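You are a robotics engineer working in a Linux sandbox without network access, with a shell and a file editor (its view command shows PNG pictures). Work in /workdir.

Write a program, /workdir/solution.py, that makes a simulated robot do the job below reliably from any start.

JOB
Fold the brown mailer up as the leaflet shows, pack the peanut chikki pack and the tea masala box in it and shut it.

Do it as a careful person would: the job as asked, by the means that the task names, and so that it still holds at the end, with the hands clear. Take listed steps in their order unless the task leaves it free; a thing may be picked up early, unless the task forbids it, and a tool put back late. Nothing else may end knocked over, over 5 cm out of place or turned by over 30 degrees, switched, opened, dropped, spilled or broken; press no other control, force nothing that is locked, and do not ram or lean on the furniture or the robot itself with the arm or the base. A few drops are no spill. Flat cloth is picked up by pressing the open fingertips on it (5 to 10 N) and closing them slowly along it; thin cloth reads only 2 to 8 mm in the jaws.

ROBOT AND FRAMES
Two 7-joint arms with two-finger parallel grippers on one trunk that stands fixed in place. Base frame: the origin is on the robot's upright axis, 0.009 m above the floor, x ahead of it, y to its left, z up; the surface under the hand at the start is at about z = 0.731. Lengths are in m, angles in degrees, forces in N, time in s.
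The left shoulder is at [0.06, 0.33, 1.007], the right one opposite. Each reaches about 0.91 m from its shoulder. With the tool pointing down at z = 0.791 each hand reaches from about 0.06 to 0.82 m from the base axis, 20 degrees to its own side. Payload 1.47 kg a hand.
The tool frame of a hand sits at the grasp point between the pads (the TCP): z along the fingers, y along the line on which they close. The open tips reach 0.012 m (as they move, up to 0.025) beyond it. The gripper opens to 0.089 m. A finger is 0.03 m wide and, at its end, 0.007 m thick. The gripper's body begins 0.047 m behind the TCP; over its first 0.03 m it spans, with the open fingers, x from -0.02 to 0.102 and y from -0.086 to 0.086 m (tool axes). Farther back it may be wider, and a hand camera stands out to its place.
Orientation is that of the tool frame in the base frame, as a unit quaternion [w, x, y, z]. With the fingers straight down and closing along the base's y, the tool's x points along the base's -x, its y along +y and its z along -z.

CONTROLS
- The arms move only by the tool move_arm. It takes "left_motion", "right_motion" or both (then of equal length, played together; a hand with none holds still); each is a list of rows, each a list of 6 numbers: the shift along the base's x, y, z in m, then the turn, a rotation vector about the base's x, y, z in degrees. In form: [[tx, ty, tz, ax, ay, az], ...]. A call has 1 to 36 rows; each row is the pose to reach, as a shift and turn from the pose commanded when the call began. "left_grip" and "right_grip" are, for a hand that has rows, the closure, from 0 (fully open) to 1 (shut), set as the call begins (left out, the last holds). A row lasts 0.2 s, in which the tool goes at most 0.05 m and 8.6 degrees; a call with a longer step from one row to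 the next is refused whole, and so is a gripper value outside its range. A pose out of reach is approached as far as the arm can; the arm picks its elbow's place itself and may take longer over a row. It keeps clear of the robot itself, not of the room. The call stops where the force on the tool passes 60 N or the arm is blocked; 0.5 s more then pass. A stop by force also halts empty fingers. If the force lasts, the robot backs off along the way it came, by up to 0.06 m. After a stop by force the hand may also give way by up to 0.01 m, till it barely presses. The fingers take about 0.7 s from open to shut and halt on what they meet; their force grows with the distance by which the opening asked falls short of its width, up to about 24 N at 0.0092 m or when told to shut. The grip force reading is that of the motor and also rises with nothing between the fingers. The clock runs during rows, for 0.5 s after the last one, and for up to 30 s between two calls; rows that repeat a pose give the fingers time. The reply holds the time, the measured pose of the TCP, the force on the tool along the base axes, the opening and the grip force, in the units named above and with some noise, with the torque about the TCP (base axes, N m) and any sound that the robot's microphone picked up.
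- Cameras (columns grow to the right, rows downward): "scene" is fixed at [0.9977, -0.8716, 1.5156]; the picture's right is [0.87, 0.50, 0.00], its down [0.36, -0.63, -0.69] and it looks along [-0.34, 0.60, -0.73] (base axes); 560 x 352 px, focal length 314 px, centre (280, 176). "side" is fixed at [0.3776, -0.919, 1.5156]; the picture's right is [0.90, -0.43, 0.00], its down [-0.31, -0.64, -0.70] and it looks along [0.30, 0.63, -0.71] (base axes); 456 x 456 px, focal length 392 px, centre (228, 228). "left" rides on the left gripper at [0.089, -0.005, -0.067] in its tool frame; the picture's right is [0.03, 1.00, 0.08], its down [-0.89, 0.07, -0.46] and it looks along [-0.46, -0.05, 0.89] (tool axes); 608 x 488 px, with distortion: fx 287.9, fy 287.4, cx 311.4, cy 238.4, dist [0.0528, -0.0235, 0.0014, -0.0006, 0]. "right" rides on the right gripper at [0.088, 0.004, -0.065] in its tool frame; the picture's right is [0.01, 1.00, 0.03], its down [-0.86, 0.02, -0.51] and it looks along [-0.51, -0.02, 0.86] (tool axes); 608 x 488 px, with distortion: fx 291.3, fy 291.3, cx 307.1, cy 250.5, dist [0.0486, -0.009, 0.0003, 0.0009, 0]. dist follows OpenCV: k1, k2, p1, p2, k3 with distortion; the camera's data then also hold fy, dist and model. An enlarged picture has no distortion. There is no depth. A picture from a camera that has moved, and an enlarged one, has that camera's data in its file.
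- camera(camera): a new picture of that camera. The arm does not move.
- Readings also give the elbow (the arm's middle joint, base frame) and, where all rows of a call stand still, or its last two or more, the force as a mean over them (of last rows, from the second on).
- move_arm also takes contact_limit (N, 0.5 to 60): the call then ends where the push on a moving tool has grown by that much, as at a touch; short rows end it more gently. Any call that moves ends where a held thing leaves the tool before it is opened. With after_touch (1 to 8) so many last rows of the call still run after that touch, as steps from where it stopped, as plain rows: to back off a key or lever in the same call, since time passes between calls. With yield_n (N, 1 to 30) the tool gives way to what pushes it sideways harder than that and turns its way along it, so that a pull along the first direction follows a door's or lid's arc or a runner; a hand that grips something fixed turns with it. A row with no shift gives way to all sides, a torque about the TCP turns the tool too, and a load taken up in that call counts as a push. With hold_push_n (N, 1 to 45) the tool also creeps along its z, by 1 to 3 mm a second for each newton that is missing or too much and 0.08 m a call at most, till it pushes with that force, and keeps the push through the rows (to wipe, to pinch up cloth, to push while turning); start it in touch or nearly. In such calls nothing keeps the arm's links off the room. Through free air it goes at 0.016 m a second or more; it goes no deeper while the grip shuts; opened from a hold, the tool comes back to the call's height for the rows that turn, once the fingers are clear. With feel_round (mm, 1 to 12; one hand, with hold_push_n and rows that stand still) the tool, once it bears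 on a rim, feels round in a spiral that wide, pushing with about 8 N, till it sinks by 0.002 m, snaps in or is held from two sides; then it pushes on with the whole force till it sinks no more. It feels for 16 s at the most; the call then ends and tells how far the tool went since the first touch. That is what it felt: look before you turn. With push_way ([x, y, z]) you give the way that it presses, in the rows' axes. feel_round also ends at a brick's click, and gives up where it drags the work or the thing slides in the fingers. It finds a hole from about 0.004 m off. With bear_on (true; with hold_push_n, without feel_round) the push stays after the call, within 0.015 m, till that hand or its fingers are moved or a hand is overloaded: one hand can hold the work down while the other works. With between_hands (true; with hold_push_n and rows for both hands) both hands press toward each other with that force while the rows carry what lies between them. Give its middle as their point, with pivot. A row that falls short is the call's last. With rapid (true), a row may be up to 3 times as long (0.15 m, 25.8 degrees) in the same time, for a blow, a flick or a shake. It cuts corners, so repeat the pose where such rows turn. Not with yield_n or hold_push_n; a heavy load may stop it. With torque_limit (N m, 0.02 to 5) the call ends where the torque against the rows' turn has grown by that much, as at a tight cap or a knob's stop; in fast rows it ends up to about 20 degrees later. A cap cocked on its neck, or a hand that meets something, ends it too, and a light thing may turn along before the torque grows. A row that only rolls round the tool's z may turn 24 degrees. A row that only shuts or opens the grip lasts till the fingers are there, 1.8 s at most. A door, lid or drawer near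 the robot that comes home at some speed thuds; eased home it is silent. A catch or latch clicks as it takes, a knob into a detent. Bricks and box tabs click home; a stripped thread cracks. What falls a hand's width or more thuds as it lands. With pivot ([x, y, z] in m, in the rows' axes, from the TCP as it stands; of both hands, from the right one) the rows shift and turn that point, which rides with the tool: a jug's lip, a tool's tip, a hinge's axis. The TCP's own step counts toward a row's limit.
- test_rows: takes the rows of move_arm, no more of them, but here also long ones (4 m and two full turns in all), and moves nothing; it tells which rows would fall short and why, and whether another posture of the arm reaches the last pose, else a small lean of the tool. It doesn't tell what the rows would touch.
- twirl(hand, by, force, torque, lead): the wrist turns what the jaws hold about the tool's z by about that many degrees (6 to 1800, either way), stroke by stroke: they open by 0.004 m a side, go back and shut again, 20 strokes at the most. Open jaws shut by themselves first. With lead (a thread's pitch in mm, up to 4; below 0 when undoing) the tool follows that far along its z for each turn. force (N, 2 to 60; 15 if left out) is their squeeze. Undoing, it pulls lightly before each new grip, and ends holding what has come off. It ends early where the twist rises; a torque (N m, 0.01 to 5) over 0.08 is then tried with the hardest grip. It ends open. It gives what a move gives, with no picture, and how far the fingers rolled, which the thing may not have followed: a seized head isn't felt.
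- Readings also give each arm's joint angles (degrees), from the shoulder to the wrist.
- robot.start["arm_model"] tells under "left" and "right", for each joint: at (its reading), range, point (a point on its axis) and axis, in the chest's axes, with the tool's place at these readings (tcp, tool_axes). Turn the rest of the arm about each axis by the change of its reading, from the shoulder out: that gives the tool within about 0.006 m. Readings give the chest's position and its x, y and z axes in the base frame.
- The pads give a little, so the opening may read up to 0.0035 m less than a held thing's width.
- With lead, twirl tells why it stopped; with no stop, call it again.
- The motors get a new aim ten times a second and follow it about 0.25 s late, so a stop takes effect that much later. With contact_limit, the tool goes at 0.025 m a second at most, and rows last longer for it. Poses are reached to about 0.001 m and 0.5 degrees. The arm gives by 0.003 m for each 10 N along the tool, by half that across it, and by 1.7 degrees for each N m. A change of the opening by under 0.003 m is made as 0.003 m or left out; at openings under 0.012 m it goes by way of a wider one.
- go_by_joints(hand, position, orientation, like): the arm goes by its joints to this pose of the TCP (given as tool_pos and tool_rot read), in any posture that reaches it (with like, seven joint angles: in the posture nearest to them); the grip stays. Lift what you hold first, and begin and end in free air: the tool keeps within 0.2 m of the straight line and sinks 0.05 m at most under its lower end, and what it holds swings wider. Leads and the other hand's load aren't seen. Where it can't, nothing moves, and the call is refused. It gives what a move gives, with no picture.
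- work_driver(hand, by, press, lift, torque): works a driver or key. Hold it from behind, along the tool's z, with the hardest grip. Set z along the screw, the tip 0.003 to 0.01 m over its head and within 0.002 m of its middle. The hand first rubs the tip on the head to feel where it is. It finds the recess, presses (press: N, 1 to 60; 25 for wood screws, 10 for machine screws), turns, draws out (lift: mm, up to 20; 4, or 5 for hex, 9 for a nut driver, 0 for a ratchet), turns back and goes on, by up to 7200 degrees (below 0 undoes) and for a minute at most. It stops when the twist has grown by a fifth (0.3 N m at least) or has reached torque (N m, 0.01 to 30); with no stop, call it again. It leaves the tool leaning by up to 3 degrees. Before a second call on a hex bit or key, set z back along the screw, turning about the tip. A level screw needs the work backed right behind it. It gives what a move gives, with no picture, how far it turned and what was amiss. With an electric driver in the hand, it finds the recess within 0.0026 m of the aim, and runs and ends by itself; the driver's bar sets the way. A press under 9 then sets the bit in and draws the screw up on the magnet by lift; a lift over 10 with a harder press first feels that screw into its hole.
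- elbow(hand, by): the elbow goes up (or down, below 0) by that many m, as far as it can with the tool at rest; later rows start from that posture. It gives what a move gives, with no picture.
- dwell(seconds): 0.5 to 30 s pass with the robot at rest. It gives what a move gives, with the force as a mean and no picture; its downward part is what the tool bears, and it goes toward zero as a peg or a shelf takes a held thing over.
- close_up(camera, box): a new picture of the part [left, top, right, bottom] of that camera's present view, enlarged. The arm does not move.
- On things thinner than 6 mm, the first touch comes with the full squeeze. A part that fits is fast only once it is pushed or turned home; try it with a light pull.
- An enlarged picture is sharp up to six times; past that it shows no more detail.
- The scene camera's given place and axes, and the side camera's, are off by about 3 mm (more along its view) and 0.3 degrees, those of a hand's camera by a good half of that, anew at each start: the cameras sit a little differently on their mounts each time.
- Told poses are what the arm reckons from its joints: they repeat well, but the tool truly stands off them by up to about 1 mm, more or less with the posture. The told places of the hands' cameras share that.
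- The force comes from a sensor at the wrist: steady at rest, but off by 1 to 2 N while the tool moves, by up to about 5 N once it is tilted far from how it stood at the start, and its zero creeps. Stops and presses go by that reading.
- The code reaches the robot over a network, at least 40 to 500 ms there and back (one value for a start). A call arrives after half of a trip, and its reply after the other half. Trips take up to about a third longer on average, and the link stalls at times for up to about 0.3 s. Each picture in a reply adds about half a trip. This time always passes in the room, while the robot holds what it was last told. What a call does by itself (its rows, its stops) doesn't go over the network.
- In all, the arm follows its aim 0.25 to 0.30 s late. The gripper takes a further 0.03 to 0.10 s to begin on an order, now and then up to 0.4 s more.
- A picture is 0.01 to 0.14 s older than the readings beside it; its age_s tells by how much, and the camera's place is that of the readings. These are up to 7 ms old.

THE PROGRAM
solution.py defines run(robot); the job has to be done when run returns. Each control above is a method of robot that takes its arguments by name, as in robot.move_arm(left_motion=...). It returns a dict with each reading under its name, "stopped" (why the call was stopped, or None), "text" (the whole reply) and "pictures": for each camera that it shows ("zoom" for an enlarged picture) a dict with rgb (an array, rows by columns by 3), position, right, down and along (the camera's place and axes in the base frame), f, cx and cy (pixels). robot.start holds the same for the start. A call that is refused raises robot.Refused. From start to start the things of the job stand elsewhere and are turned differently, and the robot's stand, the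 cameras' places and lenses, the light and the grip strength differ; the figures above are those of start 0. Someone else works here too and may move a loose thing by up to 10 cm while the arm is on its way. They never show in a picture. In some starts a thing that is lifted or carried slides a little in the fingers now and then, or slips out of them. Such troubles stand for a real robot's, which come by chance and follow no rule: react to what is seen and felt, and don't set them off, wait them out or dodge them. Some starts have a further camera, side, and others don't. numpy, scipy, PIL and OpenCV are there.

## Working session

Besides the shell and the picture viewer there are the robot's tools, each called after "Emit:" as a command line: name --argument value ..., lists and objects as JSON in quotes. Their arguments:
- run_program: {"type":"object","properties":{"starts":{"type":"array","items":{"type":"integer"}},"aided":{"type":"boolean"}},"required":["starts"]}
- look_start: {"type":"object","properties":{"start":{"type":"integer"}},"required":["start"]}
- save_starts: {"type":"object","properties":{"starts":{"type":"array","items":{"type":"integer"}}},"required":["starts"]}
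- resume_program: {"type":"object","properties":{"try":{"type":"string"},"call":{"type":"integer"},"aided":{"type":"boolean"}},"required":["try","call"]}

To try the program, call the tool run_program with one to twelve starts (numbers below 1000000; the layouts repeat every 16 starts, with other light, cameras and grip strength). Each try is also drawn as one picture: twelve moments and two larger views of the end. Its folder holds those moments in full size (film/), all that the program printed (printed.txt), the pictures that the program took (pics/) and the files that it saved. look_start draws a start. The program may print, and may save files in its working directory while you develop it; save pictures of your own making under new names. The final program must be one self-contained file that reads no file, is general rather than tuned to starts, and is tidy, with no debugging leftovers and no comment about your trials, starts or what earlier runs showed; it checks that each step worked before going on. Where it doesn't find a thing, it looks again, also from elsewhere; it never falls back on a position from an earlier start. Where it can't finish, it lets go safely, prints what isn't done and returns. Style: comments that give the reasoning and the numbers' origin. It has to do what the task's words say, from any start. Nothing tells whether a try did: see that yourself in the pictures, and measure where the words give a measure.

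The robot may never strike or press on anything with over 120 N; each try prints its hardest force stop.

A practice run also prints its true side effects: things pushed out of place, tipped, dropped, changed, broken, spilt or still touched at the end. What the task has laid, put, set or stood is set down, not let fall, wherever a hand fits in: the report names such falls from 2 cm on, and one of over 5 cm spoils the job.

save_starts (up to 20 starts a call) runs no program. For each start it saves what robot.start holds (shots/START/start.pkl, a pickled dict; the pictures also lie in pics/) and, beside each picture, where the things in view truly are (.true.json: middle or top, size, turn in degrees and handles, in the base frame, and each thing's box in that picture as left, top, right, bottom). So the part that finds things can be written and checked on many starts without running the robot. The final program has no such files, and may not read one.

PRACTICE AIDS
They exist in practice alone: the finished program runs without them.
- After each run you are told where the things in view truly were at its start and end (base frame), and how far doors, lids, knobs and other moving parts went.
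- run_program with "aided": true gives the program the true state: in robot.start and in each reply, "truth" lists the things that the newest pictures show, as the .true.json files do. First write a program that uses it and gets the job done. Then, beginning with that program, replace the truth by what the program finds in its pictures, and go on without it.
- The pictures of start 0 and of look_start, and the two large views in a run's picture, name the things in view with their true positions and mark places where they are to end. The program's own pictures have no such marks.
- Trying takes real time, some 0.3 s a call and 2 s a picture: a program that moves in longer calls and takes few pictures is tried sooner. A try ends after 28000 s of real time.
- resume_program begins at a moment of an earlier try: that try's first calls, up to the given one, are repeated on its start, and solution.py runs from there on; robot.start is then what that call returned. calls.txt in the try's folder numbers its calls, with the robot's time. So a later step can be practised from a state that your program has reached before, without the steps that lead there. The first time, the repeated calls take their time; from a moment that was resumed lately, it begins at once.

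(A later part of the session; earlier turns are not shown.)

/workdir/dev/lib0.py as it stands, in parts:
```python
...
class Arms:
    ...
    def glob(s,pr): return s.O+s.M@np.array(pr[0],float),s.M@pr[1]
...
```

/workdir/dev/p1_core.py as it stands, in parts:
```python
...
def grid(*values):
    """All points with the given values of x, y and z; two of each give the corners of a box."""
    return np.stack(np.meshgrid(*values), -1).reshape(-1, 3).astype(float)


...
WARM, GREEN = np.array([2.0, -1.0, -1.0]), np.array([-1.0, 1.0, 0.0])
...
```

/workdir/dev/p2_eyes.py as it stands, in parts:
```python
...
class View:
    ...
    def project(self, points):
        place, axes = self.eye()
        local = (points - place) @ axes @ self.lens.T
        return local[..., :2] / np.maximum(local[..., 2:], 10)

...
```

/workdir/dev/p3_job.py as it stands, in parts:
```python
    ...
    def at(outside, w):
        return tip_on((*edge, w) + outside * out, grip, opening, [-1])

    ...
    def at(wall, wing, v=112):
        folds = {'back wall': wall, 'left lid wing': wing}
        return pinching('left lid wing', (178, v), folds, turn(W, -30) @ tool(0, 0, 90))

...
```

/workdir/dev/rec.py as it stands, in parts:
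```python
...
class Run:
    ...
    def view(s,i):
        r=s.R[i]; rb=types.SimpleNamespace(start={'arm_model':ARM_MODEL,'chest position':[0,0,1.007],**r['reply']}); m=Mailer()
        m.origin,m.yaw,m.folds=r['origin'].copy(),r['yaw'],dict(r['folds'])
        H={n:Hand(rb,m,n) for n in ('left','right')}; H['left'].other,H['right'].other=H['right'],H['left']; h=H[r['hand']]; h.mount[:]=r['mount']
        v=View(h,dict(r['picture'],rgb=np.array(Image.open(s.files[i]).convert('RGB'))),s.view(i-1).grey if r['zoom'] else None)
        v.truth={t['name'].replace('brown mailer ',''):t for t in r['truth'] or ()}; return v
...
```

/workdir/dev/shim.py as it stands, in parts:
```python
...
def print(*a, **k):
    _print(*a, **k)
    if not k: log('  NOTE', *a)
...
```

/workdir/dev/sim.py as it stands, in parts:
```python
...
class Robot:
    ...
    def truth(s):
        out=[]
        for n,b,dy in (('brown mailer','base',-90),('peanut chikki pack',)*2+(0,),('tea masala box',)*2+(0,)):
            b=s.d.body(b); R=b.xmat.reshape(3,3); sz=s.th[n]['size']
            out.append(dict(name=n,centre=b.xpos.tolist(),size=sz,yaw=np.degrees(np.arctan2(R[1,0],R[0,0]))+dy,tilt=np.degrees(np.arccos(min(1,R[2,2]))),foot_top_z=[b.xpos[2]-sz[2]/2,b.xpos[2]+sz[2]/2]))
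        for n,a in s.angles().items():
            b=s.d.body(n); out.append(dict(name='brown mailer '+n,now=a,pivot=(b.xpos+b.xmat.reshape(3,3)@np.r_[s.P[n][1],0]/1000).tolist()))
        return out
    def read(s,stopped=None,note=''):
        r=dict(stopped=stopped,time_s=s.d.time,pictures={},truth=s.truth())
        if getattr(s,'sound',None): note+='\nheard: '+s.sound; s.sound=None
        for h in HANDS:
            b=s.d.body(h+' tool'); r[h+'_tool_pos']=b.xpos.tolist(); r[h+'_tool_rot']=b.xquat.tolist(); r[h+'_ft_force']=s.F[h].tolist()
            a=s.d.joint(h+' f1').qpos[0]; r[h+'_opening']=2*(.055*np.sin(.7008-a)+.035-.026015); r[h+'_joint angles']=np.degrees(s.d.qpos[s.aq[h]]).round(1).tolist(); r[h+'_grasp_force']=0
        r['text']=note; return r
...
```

```bash
cd /workdir; sed -n 335,520p dev/p1_core.py; head -8 dev/p2_eyes.py
```

```text
        With `touch` the move ends where it meets that force, and tells whether it did; other stops are failures."""
        rows = in_rows([self.target, *map(self.to_base, poses)], step)
        rows += rows[-1:] * settle
        options = {'contact_limit': touch} if touch else {}
        if grip is not None:
            options[self.name + '_grip'] = float(np.clip(1 - grip / WIDEST, 0, 1))
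        while rows:
            done, (start, start_rotation) = min(len(rows), 36), self.target
            options[self.name + '_motion'] = [
                np.r_[(position - start) / 1000, turn_between(start_rotation, rotation)].tolist()
                for position, rotation in rows[:done]]
            self.reply = self.robot.move_arm(**options)
            text, stopped = self.reply['text'], self.reply['stopped']
            self.clicks += text.count('click')
            self.target = self.measured() if stopped or 'out of reach' in text else rows[done - 1]
            if stopped:
                self.other.bear_again(self.reply)
                if 'left the tool' not in text:
                    if touch:
                        return True
                    raise Failed(f'the {self.name} hand was stopped')
                if self.carrying:
                    self.carrying = False
                    raise Failed('the pack slipped out of the fingers')
                # Card that has touched both fingers counts as held, so sliding off it ends a call too: go on.
                row = re.search(r'stopped in row (\d+)', text)
                done = (int(row[1]) if row else done) - 1
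            rows = rows[done:]
        return False

    def shift(self, by, **options):
        return self.go(moved(self.aim, by), **options)

    def pinch(self, pose, **options):
        """Shut the jaws on the card."""
        self.go(pose, grip=0, settle=3, **options)
        if not 0.3 * CARD < self.opening < 2.5 * CARD:
            raise Failed(f'the {self.name} hand missed the card')

    def give(self):
        """mm that the tips give way per newton: from the joint servos' stiffness (N m/rad) and the wrist's own."""
        _, rotation, linear, *_ = self.arm.forward(self.reading('joint angles'))
        servos = linear @ np.diag(1e-3 / np.array([1330, 1330, 880, 880, 880, 700, 700])) @ linear.T
        return self.axes.T @ (servos + rotation @ np.diag([0.17, 0.17, 0.33]) @ rotation.T) @ self.axes

    def bear(self, force, within):
        """Lean on what lies ahead till it pushes back with `force`. False if nothing does within so many mm.
        The arm is the spring, so its aim goes as deep as it gives, and not quite along the force."""
        size, start, self.load = np.linalg.norm(force), self.position, None
        for _ in range(12):
            missing = force - self.force
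            if abs(missing @ force) / size < 0.8 + 0.1 * size:
                self.load = force
                return True
            if np.linalg.norm(self.position - start) > within:
                break
            self.shift(-0.9 * self.give() @ missing, step=4, settle=2, touch=60)
        return False

    def bear_again(self, reply):
        """A stop of the other hand takes this one's push off as well."""
        if self.load is not None:
            self.reply = reply
            self.target = moved(self.measured(), -self.axes @ self.give() @ self.force)
            self.bear(self.load, within=10)

    def let_up(self):
        """Take the load off the way it was put on, so that nothing is dragged."""
        self.load = None
        self.shift(self.give() @ self.force, step=5)

    def room(self, joints, rows, staying):
        """Degrees left to the nearest joint stop while the arm follows the rows; below 0 if it cannot.
        A joint that has to race (50 degrees a row), as near a straight wrist, counts like a stop, and so does
        nearing the other arm (links 100 mm thick). A hand that is `staying` keeps its arm on its own side."""
        least, other = 25.0, self.other.limb()
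        for pose in rows:
            before = joints
            joints, miss = self.arm.solve(self.to_base(pose), before)
            limb = self.arm.forward(joints)[4]
            gap = np.linalg.norm(limb[:, None] - other, axis=2).min() - 100
            if staying:
                gap = min(gap, self.side * limb[0, 1] - 100, self.local(limb[5])[1] - 20)
            least = min(least, *(joints - self.arm.low), *(self.arm.high - joints), 50 - np.abs(joints - before).max(),
                        gap / 2, -miss if miss > 1 else least)
            if least < -30:
                break
        return least

    def posture(self, poses, staying=False):
        """(room, joints) of the posture at the first pose from which the others are best followed.
        The wrist cannot roll right round, so both ways round and several elbow swings are tried, small ones first."""
        first, rows = self.to_base(poses[0]), in_rows([poses[0], *poses], 50)
        reach = first[0] - self.arm.shoulder
        inward = -self.side * np.degrees(np.arctan2(reach[1], reach[0]))
        postures = []
        for swing in (0, 35, -35, 70, -70):
            for roll in (-110, 0, 110):
                joints, miss = self.arm.solve(first, np.array([inward - swing, 0, swing, 110, 0, 80, roll]))
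                if miss < 1:
                    room = self.room(joints, rows, staying)
                    postures.append((room - 0.1 * abs(swing), room, joints.tolist()))
            if postures and max(postures)[0] > 15:
                break
        if not postures:
            raise Failed(f"the work is out of the {self.name} hand's reach")
        return max(postures)[1:]

    def reaches(self, poses):
        return self.posture([(STANDBY, upright(poses[0][1])), *poses])[0] >= 0

    def swing_to(self, pose, then=(), staying=False):
        """Go to a pose high over the table by the joints, in a posture that suits the poses to come."""
        position, rotation = self.to_base(pose)
        goal = dict(hand=self.name, position=(position / 1000).tolist(), like=self.posture([pose, *then], staying)[1],
                    orientation=np.roll(Rotation.from_matrix(rotation).as_quat(), 1).tolist())
        try:
            self.reply = self.robot.go_by_joints(**goal)
        except self.robot.Refused:  # too wide a swing: travel first and change posture there
            self.go((pose[0], self.aim[1]))
            self.reply = self.robot.go_by_joints(**goal)
        self.target = position, rotation
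        if self.reply['stopped']:
            self.target = self.measured()
            raise Failed(f'the {self.name} arm was stopped')

    def enter(self, way_in, work=(), grip=0.0, staying=False):
        """From standby along `way_in`, in a posture that also suits the poses of the `work` to come.
        The last leg feels its way; brushing a flap takes under 8 N."""
        self.swing_to((STANDBY, upright(way_in[0][1])), [*way_in, *work], staying)
        self.busy = True
        self.go(*way_in[:-1], grip=grip, settle=2)
        self.zero = self.reading('ft_force')
        if self.go(way_in[-1], settle=2, touch=8):
            raise Failed(f'something is in the way of the {self.name} hand')

    def leave(self, *way_out):
        """Along `way_out` to standby."""
        self.load = None
        self.go(*way_out, (STANDBY, upright((way_out[-1] if way_out else self.aim)[1])))
        self.busy = False

    def back_out(self):
        """Let go from any state: set down what is carried, ease off, open, and draw back along the fingers."""
        if self.carrying:
            self.shift(-120 * W, touch=4)
        if self.load is not None:
            self.let_up()
            self.shift(2 * W)
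        self.carrying = False
        self.go(self.aim, grip=self.opening + 10, settle=2)
        position, rotation = moved(self.aim, -55 * self.aim[1][:, 2])
        self.leave((position, rotation), (np.r_[position[:2], STANDBY[2] + 40], rotation))


def let_go(hand):
    """Get both hands clear; one that holds the mailer goes last."""
    for each in sorted((hand, hand.other), key=lambda each: each.load is not None):
        for _ in range(3):
            if each.busy:
                with suppress(Failed, hand.robot.Refused):
                    each.back_out()


# ---------------------------------------------------------------- seeing

LOOKOUT = 330.0  # height of a hand that looks: over the open lid and over bottles on the table


class View:
```

```bash
cd /workdir; for s in 105 108 106 107 29 96; do echo == $s; grep -n "prise" runs/041_start$s/log.txt | cut -c1-170 | sed -n 1,60p | awk 'NR>0' | grep -v swing_to | head -40; done | head -150
```

```text
== 105
46:#104  prise<raise_back_wall r [184.7 104.5  23.8] F [-0.6 -0.2  0.8] o74.8  
47:#105  prise<raise_back_wall r [185.   99.5  23.4] F [0.5 4.  0.4] o75.6  
48:#107  prise<raise_back_wall r [185.2  75.   68.2] F [2.  4.1 2.9] o76.0  
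49:#108  prise r [184.4 107.   65.3] F [-0.1  0.  -0.1] o60.0  
70:#174  prise<raise_front_wall r [-85.2  32.2  20.6] F [-0.4  0.   0.2] o75.6  
71:#175  prise<raise_front_wall r [-79.8  32.2  19.1] F [-4.3  1.   1.6] o76.4  
72:#177  prise<raise_front_wall r [-49.7  33.6  69.4] F [-0.4 -0.2  0.1] o75.6  
== 108
36:#78  prise<raise_back_wall l [185.  104.7  23.4] F [-0.6  0.   0.8] o74.8  
37:#79  prise<raise_back_wall l [185.2  99.8  23.2] F [-1.3  4.2  0.5] o75.7  
38:#81  prise<raise_back_wall l [185.   75.6  67.2] F [-0.   4.   2.8] o76.0  
39:#82  prise l [183.4 107.1  64.8] F [-0.2 -0.3 -0.1] o60.0  
60:#147  prise<raise_front_wall l [-84.8  32.1  21.1] F [0.  0.  0.2] o74.8  
61:#148  prise<raise_front_wall l [-80.1  31.5  19.7] F [-4.6  0.3  1.6] o76.0  
62:#150  prise<raise_front_wall l [-49.2  32.9  70.6] F [ 0.   0.  -0.1] o74.8  
81:#187  prise<raise_front_wall l [-85.3  31.3  20.7] F [ 0.4 -0.2 -0.1] o74.8  
82:#188  prise<raise_front_wall l [-80.1  31.7  19.6] F [-4.2  1.4  1.4] o75.7  
83:#190  prise<raise_front_wall l [-54.1  31.7  70.2] F [-7.2  0.8  3.5] o76.3  
84:#191  prise l [-84.7  33.5  70.1] F [ 0.2 -0.  -0.3] o60.3  
117:#313  prise<raise_outer_wall r [ -0.4 192.   21.2] F [-0.3 -0.4  0.3] o74.8  
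118:#314  prise<raise_outer_wall r [  0.2 186.8  21.6] F [0.5 3.3 0.1] o75.1  
119:#316  prise<raise_outer_wall r [  0.3 156.7  76.1] F [0.6 4.  3.4] o75.7  
120:#317  prise r [ -1.9 188.4  73.8] F [-0.  -0.2  0.3] o59.7  
160:#392  prise<raise_outer_wall l [  0.1 192.2  20.7] F [-0.6  0.1  1.7] o74.8  
161:#393  prise<raise_outer_wall l [ -0.  187.5  20.5] F [-1.5  5.2  2.4] o76.0  
162:#394  prise<raise_outer_wall l [ -0.4 157.9  75.2] F [0.6 3.9 2.9] o75.7  
163:#395  prise l [ -1.8 190.4  73. ] F [-0.1 -0.  -0.2] o59.7  
== 106
28:#65  prise<raise_back_wall l [185.3 104.3  23. ] F [ 0.1 -0.   1.3] o74.8  
29:#66  prise<raise_back_wall l [185.4  99.4  22.4] F [1.  2.9 1.8] o76.0  
30:#68  prise<raise_back_wall l [185.8  74.7  67.2] F [1.3 4.1 2.1] o76.0  
31:#69  prise l [184.9 105.4  66.5] F [ 0.3 -0.  -0.4] o60.0  
52:#136  prise<raise_front_wall l [-85.1  32.3  21. ] F [ 0.2 -0.1 -0.5] o74.8  
53:#137  prise<raise_front_wall l [-79.8  31.9  19.9] F [-5.3  1.2  1. ] o76.5  
54:#140  prise<raise_front_wall l [-52.6  32.8  69.3] F [-7.3  0.8  3.1] o76.8  
55:#141  prise l [-83.8  34.4  70.3] F [-0.1  0.1 -0.7] o60.0  
88:#264  prise<raise_outer_wall r [  0.1 192.   21. ] F [ 0.4 -0.   1.4] o75.2  
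89:#265  prise<raise_outer_wall r [ -0.3 186.5  20.5] F [-1.   4.6  2.4] o76.5  
90:#267  prise<raise_outer_wall r [ -0.2 156.5  75.4] F [-0.3  3.3  2.9] o76.5  
91:#268  prise r [ -0.5 189.7  75.1] F [-0.1 -0.3  0. ] o60.4  
130:#344  prise<raise_outer_wall l [ -0.2 191.9  20.8] F [-0.7 -0.5  1.1] o74.8  
131:#345  prise<raise_outer_wall l [  0.3 187.2  20.4] F [-0.2  4.4  1. ] o76.5  
132:#347  prise<raise_outer_wall l [  0.5 157.7  74.8] F [0.3 3.9 2.7] o76.0  
133:#348  prise l [ -1.2 189.2  73.2] F [-0.3 -0.7 -0.3] o60.0  
== 107
43:#93  prise<raise_back_wall r [184.2 104.5  23.9] F [-0.2 -0.1 -0.5] o74.9  
44:#94  prise<raise_back_wall r [184.9  99.4  23.5] F [-0.3  3.6  0.3] o75.7  
45:#96  prise<raise_back_wall r [184.9  74.9  68.1] F [0.4 3.8 2.3] o75.7  
46:#97  prise r [182.5 107.3  65.3] F [-0.3  0.1 -0.2] o59.5  
67:#162  prise<raise_front_wall r [-86.3  32.2  20.3] F [0.  0.  0.3] o74.9  
68:#163  prise<raise_front_wall r [-79.7  31.7  20.3] F [-3.4  0.7  1.1] o75.7  
69:#165  prise<raise_front_wall r [-52.8  31.8  70.6] F [-5.8  0.   2. ] o75.9  
70:#166  prise r [-84.4  33.8  70.9] F [-0.2 -0.4 -0.1] o60.1  
103:#288  prise<raise_outer_wall l [ -0.6 192.   21.3] F [ 0.4 -0.3  1. ] o74.9  
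104:#289  prise<raise_outer_wall l [ -0.3 186.3  21. ] F [-0.4  2.8  2.6] o75.7  
105:#291  prise<raise_outer_wall l [ -0.1 155.6  76.1] F [0.5 3.5 3.1] o75.7  
106:#292  prise l [ -0.4 188.5  74.9] F [-0.   0.1  0.6] o59.5  
146:#370  prise<raise_outer_wall r [ -0.  192.2  21.8] F [-0.1 -0.1 -0.2] o74.9  
147:#371  prise<raise_outer_wall r [  0.3 187.4  21. ] F [-0.5  5.7  1.4] o75.9  
148:#372  prise<raise_outer_wall r [  0.3 157.7  76. ] F [-1.2  3.4  2.6] o75.7  
149:#373  prise r [ -0.9 190.9  74.5] F [-0.3  0.  -0.4] o59.5  
== 29
29:#67  prise<raise_back_wall l [185.  104.3  22.1] F [-0.2 -0.   1.2] o74.8  
30:#68  prise<raise_back_wall l [185.4  98.2  21.7] F [0.1 2.8 1.2] o75.6  
31:#70  prise<raise_back_wall l [184.9  73.7  66.6] F [1.7 3.2 2.4] o75.6  
32:#71  prise l [184.1 106.   63.8] F [-0.1  0.   0.1] o59.6  
53:#142  prise<raise_front_wall l [-85.3  32.2  19. ] F [-0.2 -0.1 -0.1] o74.8  
54:#143  prise<raise_front_wall l [-80.6  31.2  18.7] F [-5.4  1.1  2.5] o76.4  
55:#145  prise<raise_front_wall l [-54.2  31.5  69.2] F [-7.7  0.2  3.8] o76.7  
56:#146  prise l [-85.5  33.6  68.4] F [-0.1 -0.2  0.1] o59.9  
89:#270  prise<raise_outer_wall r [  0.2 192.1  21.1] F [-0.6 -0.5  1.3] o75.6  
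90:#271  prise<raise_outer_wall r [  0.2 187.9  20.7] F [-0.6  5.1  0.6] o76.4  
91:#272  prise<raise_outer_wall r [  0.3 157.7  75.5] F [0.6 3.7 2.8] o76.4  
92:#273  prise r [ -1.6 189.3  73.9] F [ 0.  -0.4  0.3] o60.5  
133:#350  prise<raise_outer_wall l [  0.5 192.3  19.7] F [-1.2  0.   2.1] o74.8  
134:#351  prise<raise_outer_wall l [  0.5 186.9  19.4] F [-0.9  4.   2.3] o75.6  
135:#353  prise<raise_outer_wall l [  0.2 157.7  74.4] F [-0.5  4.3  2.7] o75.9  
136:#354  prise l [ -1.6 189.6  73. ] F [-0.1  0.1 -0.3] o59.9  
== 96
35:#78  prise<raise_back_wall l [185.5 104.7  23.5] F [-0.4  0.1  0.6] o74.7  
36:#79  prise<raise_back_wall l [185.6  99.5  23.1] F [-0.3  4.4  1.1] o75.9  
37:#81  prise<raise_back_wall l [185.8  76.   67.1] F [2.5 3.5 2. ] o75.5  
38:#82  prise l [183.7 107.4  65.3] F [ 0.5  0.6 -0.3] o59.6  
59:#146  prise<raise_front_wall l [-85.1  32.7  20.5] F [ 0.4 -0.1  0.1] o74.7  
60:#147  prise<raise_front_wall l [-79.9  31.7  20.1] F [-4.4  0.5  2.1] o75.9  
61:#149  prise<raise_front_wall l [-53.3  31.8  71.1] F [-6.3  1.   3. ] o76.2  
62:#150  prise l [-84.7  33.3  70.6] F [ 0.3 -0.1  0.3] o60.3  
95:#270  prise<raise_outer_wall r [  0.6 191.5  21.4] F [-0.8 -0.2  2.1] o74.7  
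96:#271  prise<raise_outer_wall r [  0.1 187.1  20.8] F [-0.7  4.3  2.4] o75.9  
97:#273  prise<raise_outer_wall r [  0.  157.4  76. ] F [1.2 3.3 2.1] o75.5  
98:#274  prise r [ -1.6 189.7  74.6] F [-0.  -0.3  0.1] o59.6  
136:#348  prise<raise_outer_wall l [  0.3 191.7  21. ] F [-0.2 -0.4  0.8] o74.7  
137:#349  prise<raise_outer_wall l [ -0.1 187.6  20.8] F [-1.4  4.7  0.7] o75.5  
138:#350  prise<raise_outer_wall l [  0.1 157.8  75.3] F [-0.3  4.1  3.3] o75.5  
139:#351  prise l [ -2.3 189.6  73.9] F [-0.3 -0.2  0.1] o59.6  
```

```bash
cd /workdir; sed -n 58,85p runs/041_start105/log.txt | cut -c1-260; echo; sed -n 52,86p runs/041_start108/log.txt | cut -c1-260; ls runs/041_start105; cat dev/shim.py
```

```text
  SEEN #132 bw=62 rbe=2 rlw=27 | [568.5 -25.8 746.6] -1.3 err [ 0.6 -0.7  0.1] 0.1 
#141 swing_to look<see_mailer r [-45.2 145.6 329.9] F [0.1 0.3 0. ] o88.8  
  SEEN #143 bw=62 rbe=2 rlw=27 | [568.2 -25.4 746.6] -1.4 err [ 0.4 -0.7  0.1] 0.1 
#147  pinch<flatten_wing r [ 90.6 128.4 134.9] F [-0.  -0.3  0.3] o2.9  
#148  crease<flatten_wing r [ 49.7 130.2 138.8] F [ 0.3  1.7 -0.7] o2.9  
#150  flatten_wing<fold r [ 82.4 132.9 134.8] F [-0.1  0.4  0.1] o2.9  
#151  flatten_wing<fold r [ 82.9 133.2 134.8] F [-0.  -0.4  0.2] o49.6  
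#155 swing_to look<see_mailer r [-44. 146. 330.] F [0.3 0.1 0. ] o49.6  
#156  look<see_mailer r [-44. 146. 330.] F [ 0.2 -0.   0.2] o88.3  
  SEEN #158 bw=72 rbe=2 rlw=3 | [568.7 -24.1 746.6] -0.5 err [ 0.7 -1.   0.1] 0.2 
#165 swing_to look<see_mailer r [-47.  145.9 330.4] F [ 0.2 -0.   0. ] o88.3  
  SEEN #167 bw=72 rbe=2 rlw=3 | [568.4 -23.9 746.6] -0.5 err [ 0.3 -0.7  0.1] 0.0 
#174  prise<raise_front_wall r [-85.2  32.2  20.6] F [-0.4  0.   0.2] o75.6  
#175  prise<raise_front_wall r [-79.8  32.2  19.1] F [-4.3  1.   1.6] o76.4  
#177  prise<raise_front_wall r [-49.7  33.6  69.4] F [-0.4 -0.2  0.1] o75.6  
#179  back_out r [-50.3  33.3  71.8] F [-0.1  0.1  0.3] o75.6  
#180  back_out<let_go r [-49.9  33.3  71.7] F [-0.3 -0.3  0.4] o85.6  
#183  back_out l [17.6 -3.9 32.6] F [-0.3  0.3  0.2] o0.0  
#184  back_out<let_go l [17.6 -3.7 33.3] F [-0.4  0.2  0.3] o10.0  
#186 swing_to look<see_mailer r [-46.5 146.9 330.2] F [-0.2 -0.1  0.2] o85.6  
#187  look<see_mailer r [-46.3 145.1 330.2] F [-0.5 -0.1  0.2] o88.3  
  SEEN #189 bw=72 fw=4 rbe=2 rlw=3 | [567.7 -23.1 746.6] -0.1 err [ 0.6 -1.1  0.1] 0.2 
  NOTE Trying the front wall again: the front wall slipped off the pad.
#190 swing_to look<see_pack r [ 78.7 302.4 329.7] F [-0.2 -0.2  0. ] o88.3  
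  PACK p #192 [  92.7 -324.6    0. ] 54 [93.4 40.  18.9] err [ 0.8 -0.9] 0.1 [-0.6 -4.  -0.1]
#193  look<see_pack r [-130.6  260.1  329.7] F [-0.3 -0.3  0.2] o88.3  
#194 swing_to look<see_pack l [ 68.8 271.2 329.7] F [-0.6 -0.   0.5] o10.0  
#195  look<see_pack l [ 68.7 271.2 329.7] F [-0.5 -0.   0.6] o88.8  

#121  crease<flatten_wing l [ 49.1 130.3 138.6] F [0.9 4.1 0.3] o3.2  
#123  flatten_wing<fold l [ 82.6 132.7 135. ] F [0.4 1.8 0.3] o2.9  
#124  flatten_wing<fold l [ 82.5 132.9 135.1] F [-0.1  0.2  0.2] o49.6  
#128 swing_to look<see_mailer l [-42.8 146.2 329.8] F [ 0.4  0.4 -0.2] o49.6  
#129  look<see_mailer l [-42.7 146.2 329.8] F [ 0.4  0.4 -0.2] o88.7  
  SEEN #131 bw=72 lbe=2 llw=4 | [580.7 -11.  736.3] 0.6 err [ 0.7 -0.1 -0.1] -0.1 
#138 swing_to look<see_mailer l [-46.1 145.8 330.6] F [ 0.7  0.1 -0.2] o88.7  
  SEEN #140 bw=72 lbe=2 llw=4 | [580.5 -11.2 736.3] 0.6 err [ 0.2 -0.1 -0.1] 0.1 
#147  prise<raise_front_wall l [-84.8  32.1  21.1] F [0.  0.  0.2] o74.8  
#148  prise<raise_front_wall l [-80.1  31.5  19.7] F [-4.6  0.3  1.6] o76.0  
#150  prise<raise_front_wall l [-49.2  32.9  70.6] F [ 0.   0.  -0.1] o74.8  
#152  back_out l [-49.1  33.2  72.4] F [-0.1  0.  -0.1] o74.8  
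#153  back_out<let_go l [-50.   33.4  72.2] F [ 0.1  0.1 -0.2] o84.7  
#156  back_out r [16.6 -3.  31.6] F [ 0.3 -0.3  0. ] o0.0  
#157  back_out<let_go r [17.1 -3.1 32.7] F [ 0.8 -0.3  1. ] o9.6  
#159 swing_to look<see_mailer l [-46.2 145.1 330. ] F [ 0.1 -0.   0.1] o84.7  
#160  look<see_mailer l [-46.2 145.2 330.1] F [ 0.   0.  -0.1] o88.7  
  SEEN #162 bw=71 lbe=3(+3) lfe=2 llw=4 | [579.5 -12.  736.3] 0.3 err [ 0.6 -0.1 -0.1] -0.1 
  NOTE Trying the front wall again: the front wall slipped off the pad.
#163  look<see_pack l [-130.   259.7  330. ] F [ 0.1  0.2 -0.1] o88.7  
#164 swing_to look<see_pack r [ 81.4 285.9 330.5] F [-0.   0.2 -0.3] o9.9  
#165  look<see_pack r [ 81.4 285.8 330.2] F [ 0.1  0.1 -0.2] o88.7  
  PACK p #167 [  94.3 -307.5    0. ] 84 [94.  43.1 18.9] err [ 0.4 -0. ] -0.2 [-3.  -1.9  1.9]
#168  look<see_pack r [-130.2  260.   329.7] F [-0.1 -0.1  0.2] o88.7  
#169 swing_to look<see_pack l [ 67.7 275.  330.3] F [0.2 0.1 0.1] o88.7  
  PACK t #171 [ 80.1 296.9   0. ] 99 [84.6 47.4 19.3] err [-0.1  0.3] -0.3 [-0.4 -0.6 -0.7]
#178 swing_to look<see_mailer l [-46.8 145.3 330.3] F [-0.2  0.2  0.2] o88.7  
  SEEN #180 bw=71 lbe=3(+3) lfe=3(+3) llw=4(+3) | [579.  -12.1 736.3] 0.3 err [ 0.2 -0.  -0.1] 0.1 
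#181 swing_to enter<prise l [-130.   260.   229.7] F [0.  0.1 0.4] o88.7 ['poor reach 12 [ 48. -17. -33. 131. -10.  63. 111.]'] 
#187  prise<raise_front_wall l [-85.3  31.3  20.7] F [ 0.4 -0.2 -0.1] o74.8  
#188  prise<raise_front_wall l [-80.1  31.7  19.6] F [-4.2  1.4  1.4] o75.7  
#190  prise<raise_front_wall l [-54.1  31.7  70.2] F [-7.2  0.8  3.5] o76.3  
#191  prise l [-84.7  33.5  70.1] F [ 0.2 -0.  -0.3] o60.3  
#192  raise_front_wall<fold l [-100.1   31.8   36.2] F [ 0.1 -0.2 -0.6] o60.3  
#201  crease<raise_front_wall l [ 6.9 37.5 64.9] F [-3.2 -0.1  0.2] o61.2  
calls.txt
film
film.png
log.txt
pics
printed.txt
rec.pkl
solution.py


# ================================================================ dev shim
np.set_printoptions(precision=1, suppress=True, linewidth=200)
LOG = open('log.txt', 'w')
def log(*a): print(*a, file=LOG, flush=True)
def short(n): return ''.join(w[0] for w in n.split())
import sys
class Spy:
    def __init__(s, robot):
        s.r = robot; s.Refused = robot.Refused; s.hands = {}; s.verbose = vars(robot).get("verbose", 1); s.start = dict(robot.start)
        if 'left_tool_pos' not in s.start: s.start.update(robot.dwell(seconds=.5))
        s.start.setdefault('arm_model', ARM_MODEL); s.start.setdefault('chest position', [0, 0, 1.007])
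    def __getattr__(s, n): return getattr(s.r, n)
    def move_arm(s, **k):
        r = s.r.move_arm(**k)
        if r['stopped'] and 'as was asked' not in r['text'] and 'stopped touch' not in r['text']: log('  NOTE #%d' % s.r._n, repr(r['stopped'])[:60], [l[:110] for l in r['text'].split('\n') if 'stopped' in l or 'left the' in l])
        return r
def _wrap(name):
    f = getattr(Hand, name)
    def g(self, *a, **k):
        r = f(self, *a, **k); fr = sys._getframe(1); names = []
        while fr and len(names) < 3: names.append(fr.f_code.co_name); fr = fr.f_back
        txt = [l[:260] for l in self.reply['text'].split('\n') if l and not l.startswith(('time_s', 'left_', 'right_', 'chest', 'left joints', 'right joints', 'stops so far'))]
        hits = ''
        if name == 'swing_to' and (self.dbg[0] < 12 or self.robot.verbose > 1): txt.append('poor reach %.0f %s' % (self.dbg[0], np.round(self.dbg[1])))
        if getattr(self.robot.r, 'local', 0) is True:
            hits = ' '.join('%s-%s:%.0f' % (*kk, v) for kk, v in self.robot.r.hits.items() if v > .2 and (kk[0][0] == self.name[0].upper() or kk[0][2:] not in ('finger', 'pad'))); self.robot.r.hits = {}
        if self.robot.verbose > 1 or txt or (self.robot.verbose and 'bear' not in names and 'let_up' not in names and (hits or names[0] not in ('enter', 'leave'))):
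            log('#%d' % self.robot.r._n, name if name != 'go' else '', '<'.join(n for n in names[:2] if n not in ('g', 'shift')), self.name[0], self.position, 'F', self.force, 'o%.1f' % self.opening, txt or '', hits)
        return r
    setattr(Hand, name, g)
_wrap('go'); _wrap('swing_to')
_posture = Hand.posture
def _p(self, *a): self.dbg = _posture(self, *a); return self.dbg
Hand.posture = _p
_bear = Hand.bear
def _b(self, force, within):
    r = _bear(self, force, within)
    if sys._getframe(1).f_code.co_name in ('press_home', 'holding_ears', 'slide') or not r: log('#%d' % self.robot.r._n, 'BEAR', sys._getframe(1).f_code.co_name, self.name[0], self.position, force, 'F', self.force, r, 'o%.1f' % self.opening, vars(self.robot.r).get('tab', {}).get(self.name, ''))
    return r
Hand.bear = _b
_print = print
def print(*a, **k):
    _print(*a, **k)
    if not k: log('  NOTE', *a)
CAMS = {}; DIGITS = 0
def zoom(hand, P, half=110, camera='scene'):
    if getattr(hand.robot.r, 'local', 0) is True: return
    try:
        if camera not in CAMS: CAMS.update(hand.robot.camera(camera=camera)['pictures'])
    except hand.robot.Refused: return
    cam = CAMS[camera]; d = hand.to_base((np.array(P, float), np.eye(3)))[0] / 1000 - cam['position']; w = d @ cam['along']
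    c = np.array([cam['cx'] + cam['f'] * (d @ cam['right']) / w, cam['cy'] + cam['f'] * (d @ cam['down']) / w]); H, Wd = cam['rgb'].shape[:2]
    r = half / 1000 * cam['f'] / w; rx = r * Wd / H
    hand.robot.close_up(camera=camera, box=[max(0, int(c[0] - rx)), max(0, int(c[1] - r)), min(Wd, int(c[0] + rx)), min(H, int(c[1] + r))])
def true_state(robot, mailer, cams=('scene',), tag='', take=True, th=(), quiet=False):
    th = dict(th)
    for c in cams:
        rep = robot.camera(camera=c); CAMS.update(rep['pictures'])
        for t in rep['truth']: th[t['name'].replace('brown mailer ', '')] = t
    folds = dict(mailer.folds); folds.update({n: t['now'] for n, t in th.items() if n in folds})
    a, b = [], []
    for n, t in th.items():
        chain = []; p = PANELS[n][0] if n in folds else 'base'
        while p != 'base': chain.append(p); p = PANELS[p][0]
        if n in folds and ('wall' in n or n in ('lid', 'tuck flap')) and all(c in th for c in chain):
            sh, R = panel_place(n, folds); a.append(sh + R @ (*PANELS[n][1], 0)); b.append(np.array(t['pivot']) * 1000)
    origin, yaw = mailer.origin, mailer.yaw
    if 'brown mailer' in th: t = th['brown mailer']; a.append((0, 0, 1.5)); b.append(np.r_[t['centre'][:2], t['foot_top_z'][0] + .0015] * 1000)
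    if len(a) > 1 and np.ptp(np.array(a)[:, :2], axis=0).max() > 50:
        a, b = np.array(a, float), np.array(b); za = a[:, :2] @ [1, 1j]; zb = b[:, :2] @ [1, 1j]
        q = ((zb - zb.mean()) * np.conj(za - za.mean())).sum(); q /= abs(q); o = zb.mean() - q * za.mean()
        origin, yaw = np.array([o.real, o.imag, mailer.origin[2] or (b - a)[:, 2].mean()]), np.degrees(np.angle(q))
    if not quiet: log('  TRUTH', tag, '#%d' % robot.r._n, ' '.join('%s=%.*f' % (short(n), DIGITS, t['now']) for n, t in sorted(th.items()) if n in folds and abs(t['now']) > 1.5), '|', origin, '%.1f' % yaw)
    if take: mailer.origin, mailer.yaw, mailer.folds = origin, yaw, folds
    return th
import pickle, copy, time
REC = []; LOCAL = False; TRUE = Mailer(); TRUE.origin[2] = 0; THINGS = {}; OVERRIDE = True
_view = View.__init__
def _vi(self, hand, picture, grey=None):
    _view(self, hand, picture, grey)
    keep = lambda h: {k: v for k, v in h.reply.items() if k.startswith(h.name)}
    REC.append(dict(n=hand.robot.r._n, hand=hand.name, picture={k: v for k, v in picture.items() if k != 'rgb'}, zoom=grey is not None, reply={**keep(hand), **keep(hand.other)}, mount=hand.mount.copy(),
                    origin=hand.mailer.origin.copy(), yaw=hand.mailer.yaw, folds=dict(hand.mailer.folds), by=[f.function for f in __import__('inspect').stack(0)[1:6]], truth=hand.robot.last.get('truth')))
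    pickle.dump(REC, open('rec.pkl', 'wb'))
View.__init__ = _vi
def _keep(name):
    def f(s, **k): s.last = getattr(s.r, name)(**k); return s.last
    setattr(Spy, name, f)
_keep('camera'); _keep('close_up')
def _seen(f):
    def g(hand, *a):
        h = hand[0] if f.__name__ == 'survey' else hand; m = h.mailer; err = None; n0 = len(REC)
        if not LOCAL:
            try: f(hand, *a)
            except Failed as e: err = e
        th = {t['name'].replace('brown mailer ', ''): t for x in REC[n0:] for t in x['truth'] or ()} if not LOCAL else {t['name'].replace('brown mailer ', ''): t for t in h.robot.truth()}
        if f.__name__ == 'see_pack':
            p = a[0]; t = th.get(p.name)
            if LOCAL: p.origin, p.yaw, p.size = np.array((*np.array(t['centre'][:2]) * 1000, m.origin[2])), t['yaw'], np.array(t['size']) * 1000; look(hand_beside(h, p.origin), p.origin, -120, 25)
            if not err: log('  PACK', p.name[0], '#%d' % h.robot.r._n, m.axes.T @ (p.origin - m.origin), '%.0f' % ((p.yaw - m.yaw) % 180), p.size, *(['err', p.origin[:2] - np.array(t['centre'][:2]) * 1000, '%.1f' % ((p.yaw - t['yaw'] + 90) % 180 - 90), p.size - np.array(t['size']) * 1000] if t else []))
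        else:
            if th: TRUE.folds = dict(m.folds); true_state(h.robot, TRUE, (), th=th, quiet=True)
            if LOCAL:
                m.origin[:], m.yaw = TRUE.origin, TRUE.yaw; m.folds.update({n: x if abs(x) > 1 else 0. for n, x in TRUE.folds.items()})
                look(h, m.origin + 20 * U, 115, 160)
            d = m.axes.T @ (m.origin - TRUE.origin); bad = {n: m.folds[n] - x for n, x in TRUE.folds.items() if abs(m.folds[n] - x) > 2.5} if th else {}
            log('  SEEN', '#%d' % h.robot.r._n, ' '.join('%s=%.0f%s' % (short(n), x, '(%+.0f)' % bad[n] if n in bad else '') for n, x in sorted(m.folds.items()) if abs(x) > 1.5 or n in bad), '|', m.origin, '%.1f' % m.yaw,
                *(['err', d, '%.1f' % (m.yaw - TRUE.yaw)] if th and not LOCAL else []), err or '', *([hand[0].mount, hand[1].mount] if f.__name__ == 'survey' else []))
        if err: raise err
    return g
survey, see_mailer, see_pack = map(_seen, (survey, see_mailer, see_pack))
_run = run
def run(robot):
    global LOCAL, View
    LOCAL = getattr(robot, 'local', 0) is True and not getattr(robot, 'eyes', 0)
    if LOCAL: View = lambda *a: None
    _run(Spy(robot))
```

```bash
cd /workdir; sed -n 166,180p runs/041_start105/calls.txt | cut -c1-400; cat dev/rec.py
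```

```text
166 353.4 s close_up
167 356.5 s go_by_joints
168 359.2 s move_arm
169 361.6 s move_arm
170 363.0 s move_arm
171 365.2 s move_arm
172 366.6 s move_arm
173 368.3 s move_arm
174 370.1 s move_arm
175 371.5 s move_arm
176 375.1 s move_arm
177 376.1 s move_arm
178 377.1 s move_arm
179 378.7 s move_arm
180 382.9 s move_arm
"rebuild the Views of a recorded run offline"
import sys,pickle,glob,types,os; sys.path.insert(0,'/workdir/dev')
from tools import *
src=''.join(open('/workdir/dev/'+f).read() for f in ('p1_core.py','p2_eyes.py','p3_job.py','armmodel.py')); exec(src)
np.set_printoptions(precision=1,suppress=True,linewidth=200)
class Run:
    def __init__(s,name):
        s.d=glob.glob('/workdir/runs/%s'%name)[0]; s.R=pickle.load(open(s.d+'/rec.pkl','rb'))
        s.fs=[f for f in sorted(glob.glob(s.d+'/pics/*.png')) if not os.path.basename(f).startswith('000')]
        js=[json.load(open(f[:-3]+'json')) for f in s.fs]; s.files=[]; k=0
        for r in s.R:
            while not (np.allclose(js[k]['position'],r['picture']['position'],atol=2e-4) and abs(js[k]['f']-r['picture']['f'])<.2): k+=1
            s.files.append(s.fs[k]); k+=1
    def view(s,i):
        r=s.R[i]; rb=types.SimpleNamespace(start={'arm_model':ARM_MODEL,'chest position':[0,0,1.007],**r['reply']}); m=Mailer()
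        m.origin,m.yaw,m.folds=r['origin'].copy(),r['yaw'],dict(r['folds'])
        H={n:Hand(rb,m,n) for n in ('left','right')}; H['left'].other,H['right'].other=H['right'],H['left']; h=H[r['hand']]; h.mount[:]=r['mount']
        v=View(h,dict(r['picture'],rgb=np.array(Image.open(s.files[i]).convert('RGB'))),s.view(i-1).grey if r['zoom'] else None)
        v.truth={t['name'].replace('brown mailer ',''):t for t in r['truth'] or ()}; return v
    def by(s,name): return [i for i,r in enumerate(s.R) if not r['zoom'] and r['by'][1]==name]
```

```bash
cd /workdir; ls runs/041_start105/pics | tail -6; f=$(ls runs/041_start105/pics/*.png | tail -1); cp $f dev/a.png; cat ${f%.png}.json; tail -5 runs/041_start105/log.txt; tail -3 runs/041_start105/calls.txt
```

```text
243_right.json
243_right.png
245_right.json
245_right.png
247_right.json
247_right.png
{"position": [0.2934, -0.7068, 1.1421], "right": [0.9064, 0.4193, 0.0514], "down": [0.3201, -0.761, 0.5641], "along": [0.2757, -0.4949, -0.8241], "f": 336.4, "cx": 311.1, "cy": 248.2, "fy": 336.0, "dist": [0.0503, -0.0091, 0.0022, 0.0006, 0], "model": "radial", "age_s": 0.04}#204  look<see_pack l [-130.6  259.8  329.6] F [-0.3 -0.   0.4] o88.8  
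#205 swing_to look<see_pack r [ 28.6 268.7 329.8] F [ 0.1 -0.   0. ] o88.3  
#207 swing_to look<see_pack r [-174.3  672.4  330.1] F [ 0.1 -0.5  0.1] o88.3  
#209 swing_to look<see_pack r [-232.6  763.   330.4] F [-0.3 -0.4  0.3] o88.3  
  NOTE Stopped, as the table is not in view. Not done: folding the mailer up, packing it, shutting it.
207 425.5 s camera
208 427.3 s go_by_joints
209 427.5 s camera
```

View /workdir/dev/a.png

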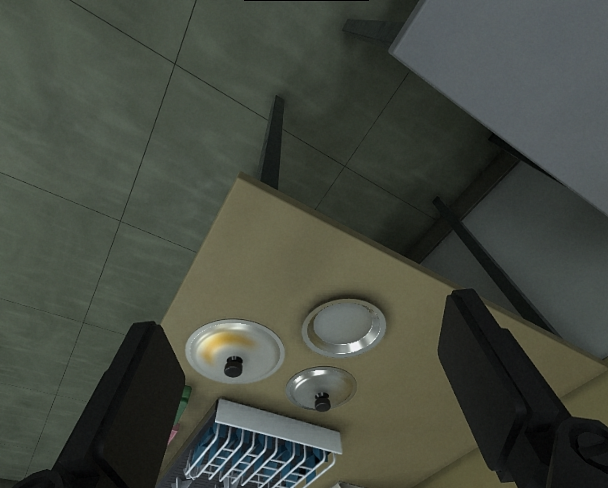

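```bash
cd /workdir; sed -n 85,110p runs/041_start105/log.txt | cut -c1-200; cat > /tmp/t1.py <<'E'
exec(open('/workdir/dev/rec.py').read())
r=Run('041_start105')
ims=[]
for i,x in enumerate(r.R):
    if x['n']>=195:
        v=r.view(i); t=v.truth.get('tea masala box'); print(i,x['n'],x['hand'],x['zoom'],v.grey, t and (t['centre'],t['yaw'],t['size']))
        ims.append(np.array(Image.open(r.files[i]).convert('RGB').resize((456,366))))
while len(ims)%4: ims.append(ims[0]*0)
Image.fromarray(np.vstack([np.hstack(ims[k:k+4]) for k in range(0,len(ims),4)])).save('/workdir/dev/a.png')
E
python3 /tmp/t1.py
```

```text
#195  look<see_pack l [ 68.7 271.2 329.7] F [-0.5 -0.   0.6] o88.8  
#198 swing_to look<see_pack l [ 68.7 271.2 329.7] F [-0.5  0.1  0.6] o88.8  
#201 swing_to look<see_pack l [ 68.7 271.2 329.7] F [-0.5  0.1  0.6] o88.8  
#204  look<see_pack l [-130.6  259.8  329.6] F [-0.3 -0.   0.4] o88.8  
#205 swing_to look<see_pack r [ 28.6 268.7 329.8] F [ 0.1 -0.   0. ] o88.3  
#207 swing_to look<see_pack r [-174.3  672.4  330.1] F [ 0.1 -0.5  0.1] o88.3  
#209 swing_to look<see_pack r [-232.6  763.   330.4] F [-0.3 -0.4  0.3] o88.3  
  NOTE Stopped, as the table is not in view. Not done: folding the mailer up, packing it, shutting it.
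50 196 left False [77.3 75.1 78.1] ([0.649, 0.27, 0.756], -88.0, [0.082, 0.046, 0.02])
51 197 left True [77.3 75.1 78.1] ([0.649, 0.27, 0.756], -88.0, [0.082, 0.046, 0.02])
52 199 left False [86.6 84.1 87.4] ([0.649, 0.27, 0.756], -88.0, [0.082, 0.046, 0.02])
53 200 left True [86.6 84.1 87.4] ([0.649, 0.27, 0.756], -88.0, [0.082, 0.046, 0.02])
54 202 left False [80.4 78.  81. ] ([0.649, 0.27, 0.756], -88.0, [0.082, 0.046, 0.02])
55 203 left True [80.4 78.  81. ] ([0.649, 0.27, 0.756], -88.0, [0.082, 0.046, 0.02])
56 206 right False [83.2 89.4 90.8] ([0.649, 0.27, 0.756], -88.0, [0.082, 0.046, 0.02])
57 208 right False [80.2 86.5 87.8] ([0.649, 0.27, 0.756], -88.0, [0.082, 0.046, 0.02])
```

View /workdir/dev/a.png

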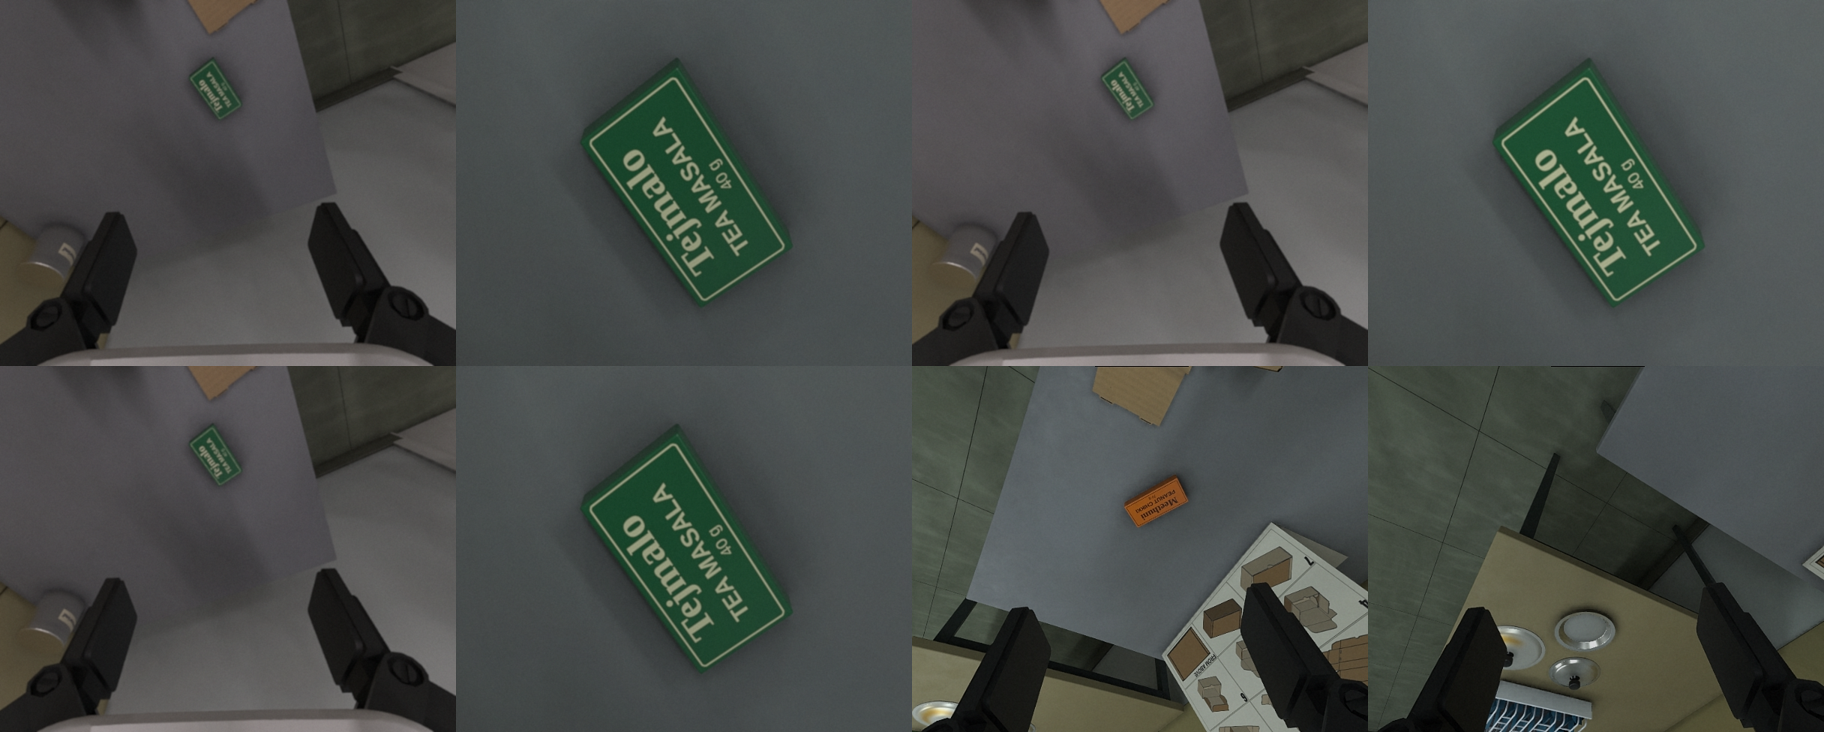

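```bash
cd /workdir; cat dev/exp3.py; cat > /tmp/t2.py <<'E'
exec(open('/workdir/dev/rec.py').read())
for name in sorted(glob.glob('/workdir/runs/04[1]_start*'))+sorted(glob.glob('/workdir/runs/039_start*')):
    r=Run(os.path.basename(name)); out=[]
    for i,x in enumerate(r.R):
        if x['zoom']:
            z=r.view(i); w=r.view(i-1)
            pts=z.position+grid(np.linspace(-250,250,15),np.linspace(-200,200,15),z.lens[0,0])@z.told_axes.T
            d=np.median(z.at(z.logs,z.project(pts))-w.at(w.logs,w.project(pts)),axis=0)
            out.append((d.mean(),d@WARM,d@GREEN))
    out=np.array(out); print(os.path.basename(name),len(out),np.round(out.min(0),2).tolist(),np.round(out.max(0),2).tolist())
E
python3 /tmp/t2.py
```

```text
def run(robot):
    log(robot.start['stopped']); log(robot.start['text'])
    robot.camera(camera='scene')
041_start105 26 [-0.19, -0.17, 0.0] [0.19, -0.01, 0.1]
041_start106 45 [-0.21, 0.0, -0.12] [0.04, 0.18, 0.01]
041_start107 49 [-0.26, -0.19, 0.04] [0.19, -0.11, 0.06]
041_start108 51 [-0.13, 0.04, -0.05] [0.08, 0.14, 0.04]
041_start29 46 [-0.15, -0.36, -0.13] [0.22, 0.29, 0.15]
041_start96 47 [-0.29, -0.03, 0.0] [0.14, 0.05, 0.02]
039_start1 59 [-0.2, -0.11, 0.03] [0.1, -0.06, 0.07]
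039_start18 57 [-0.19, 0.01, -0.1] [0.19, 0.23, -0.01]
039_start20 47 [-0.32, 0.03, -0.03] [0.1, 0.11, -0.01]
039_start29 44 [-0.18, -0.36, -0.13] [0.21, 0.2, 0.16]
039_start6 51 [-0.23, -0.08, -0.12] [0.09, 0.14, 0.02]
039_start7 49 [-0.22, -0.1, 0.03] [0.05, -0.02, 0.05]
```

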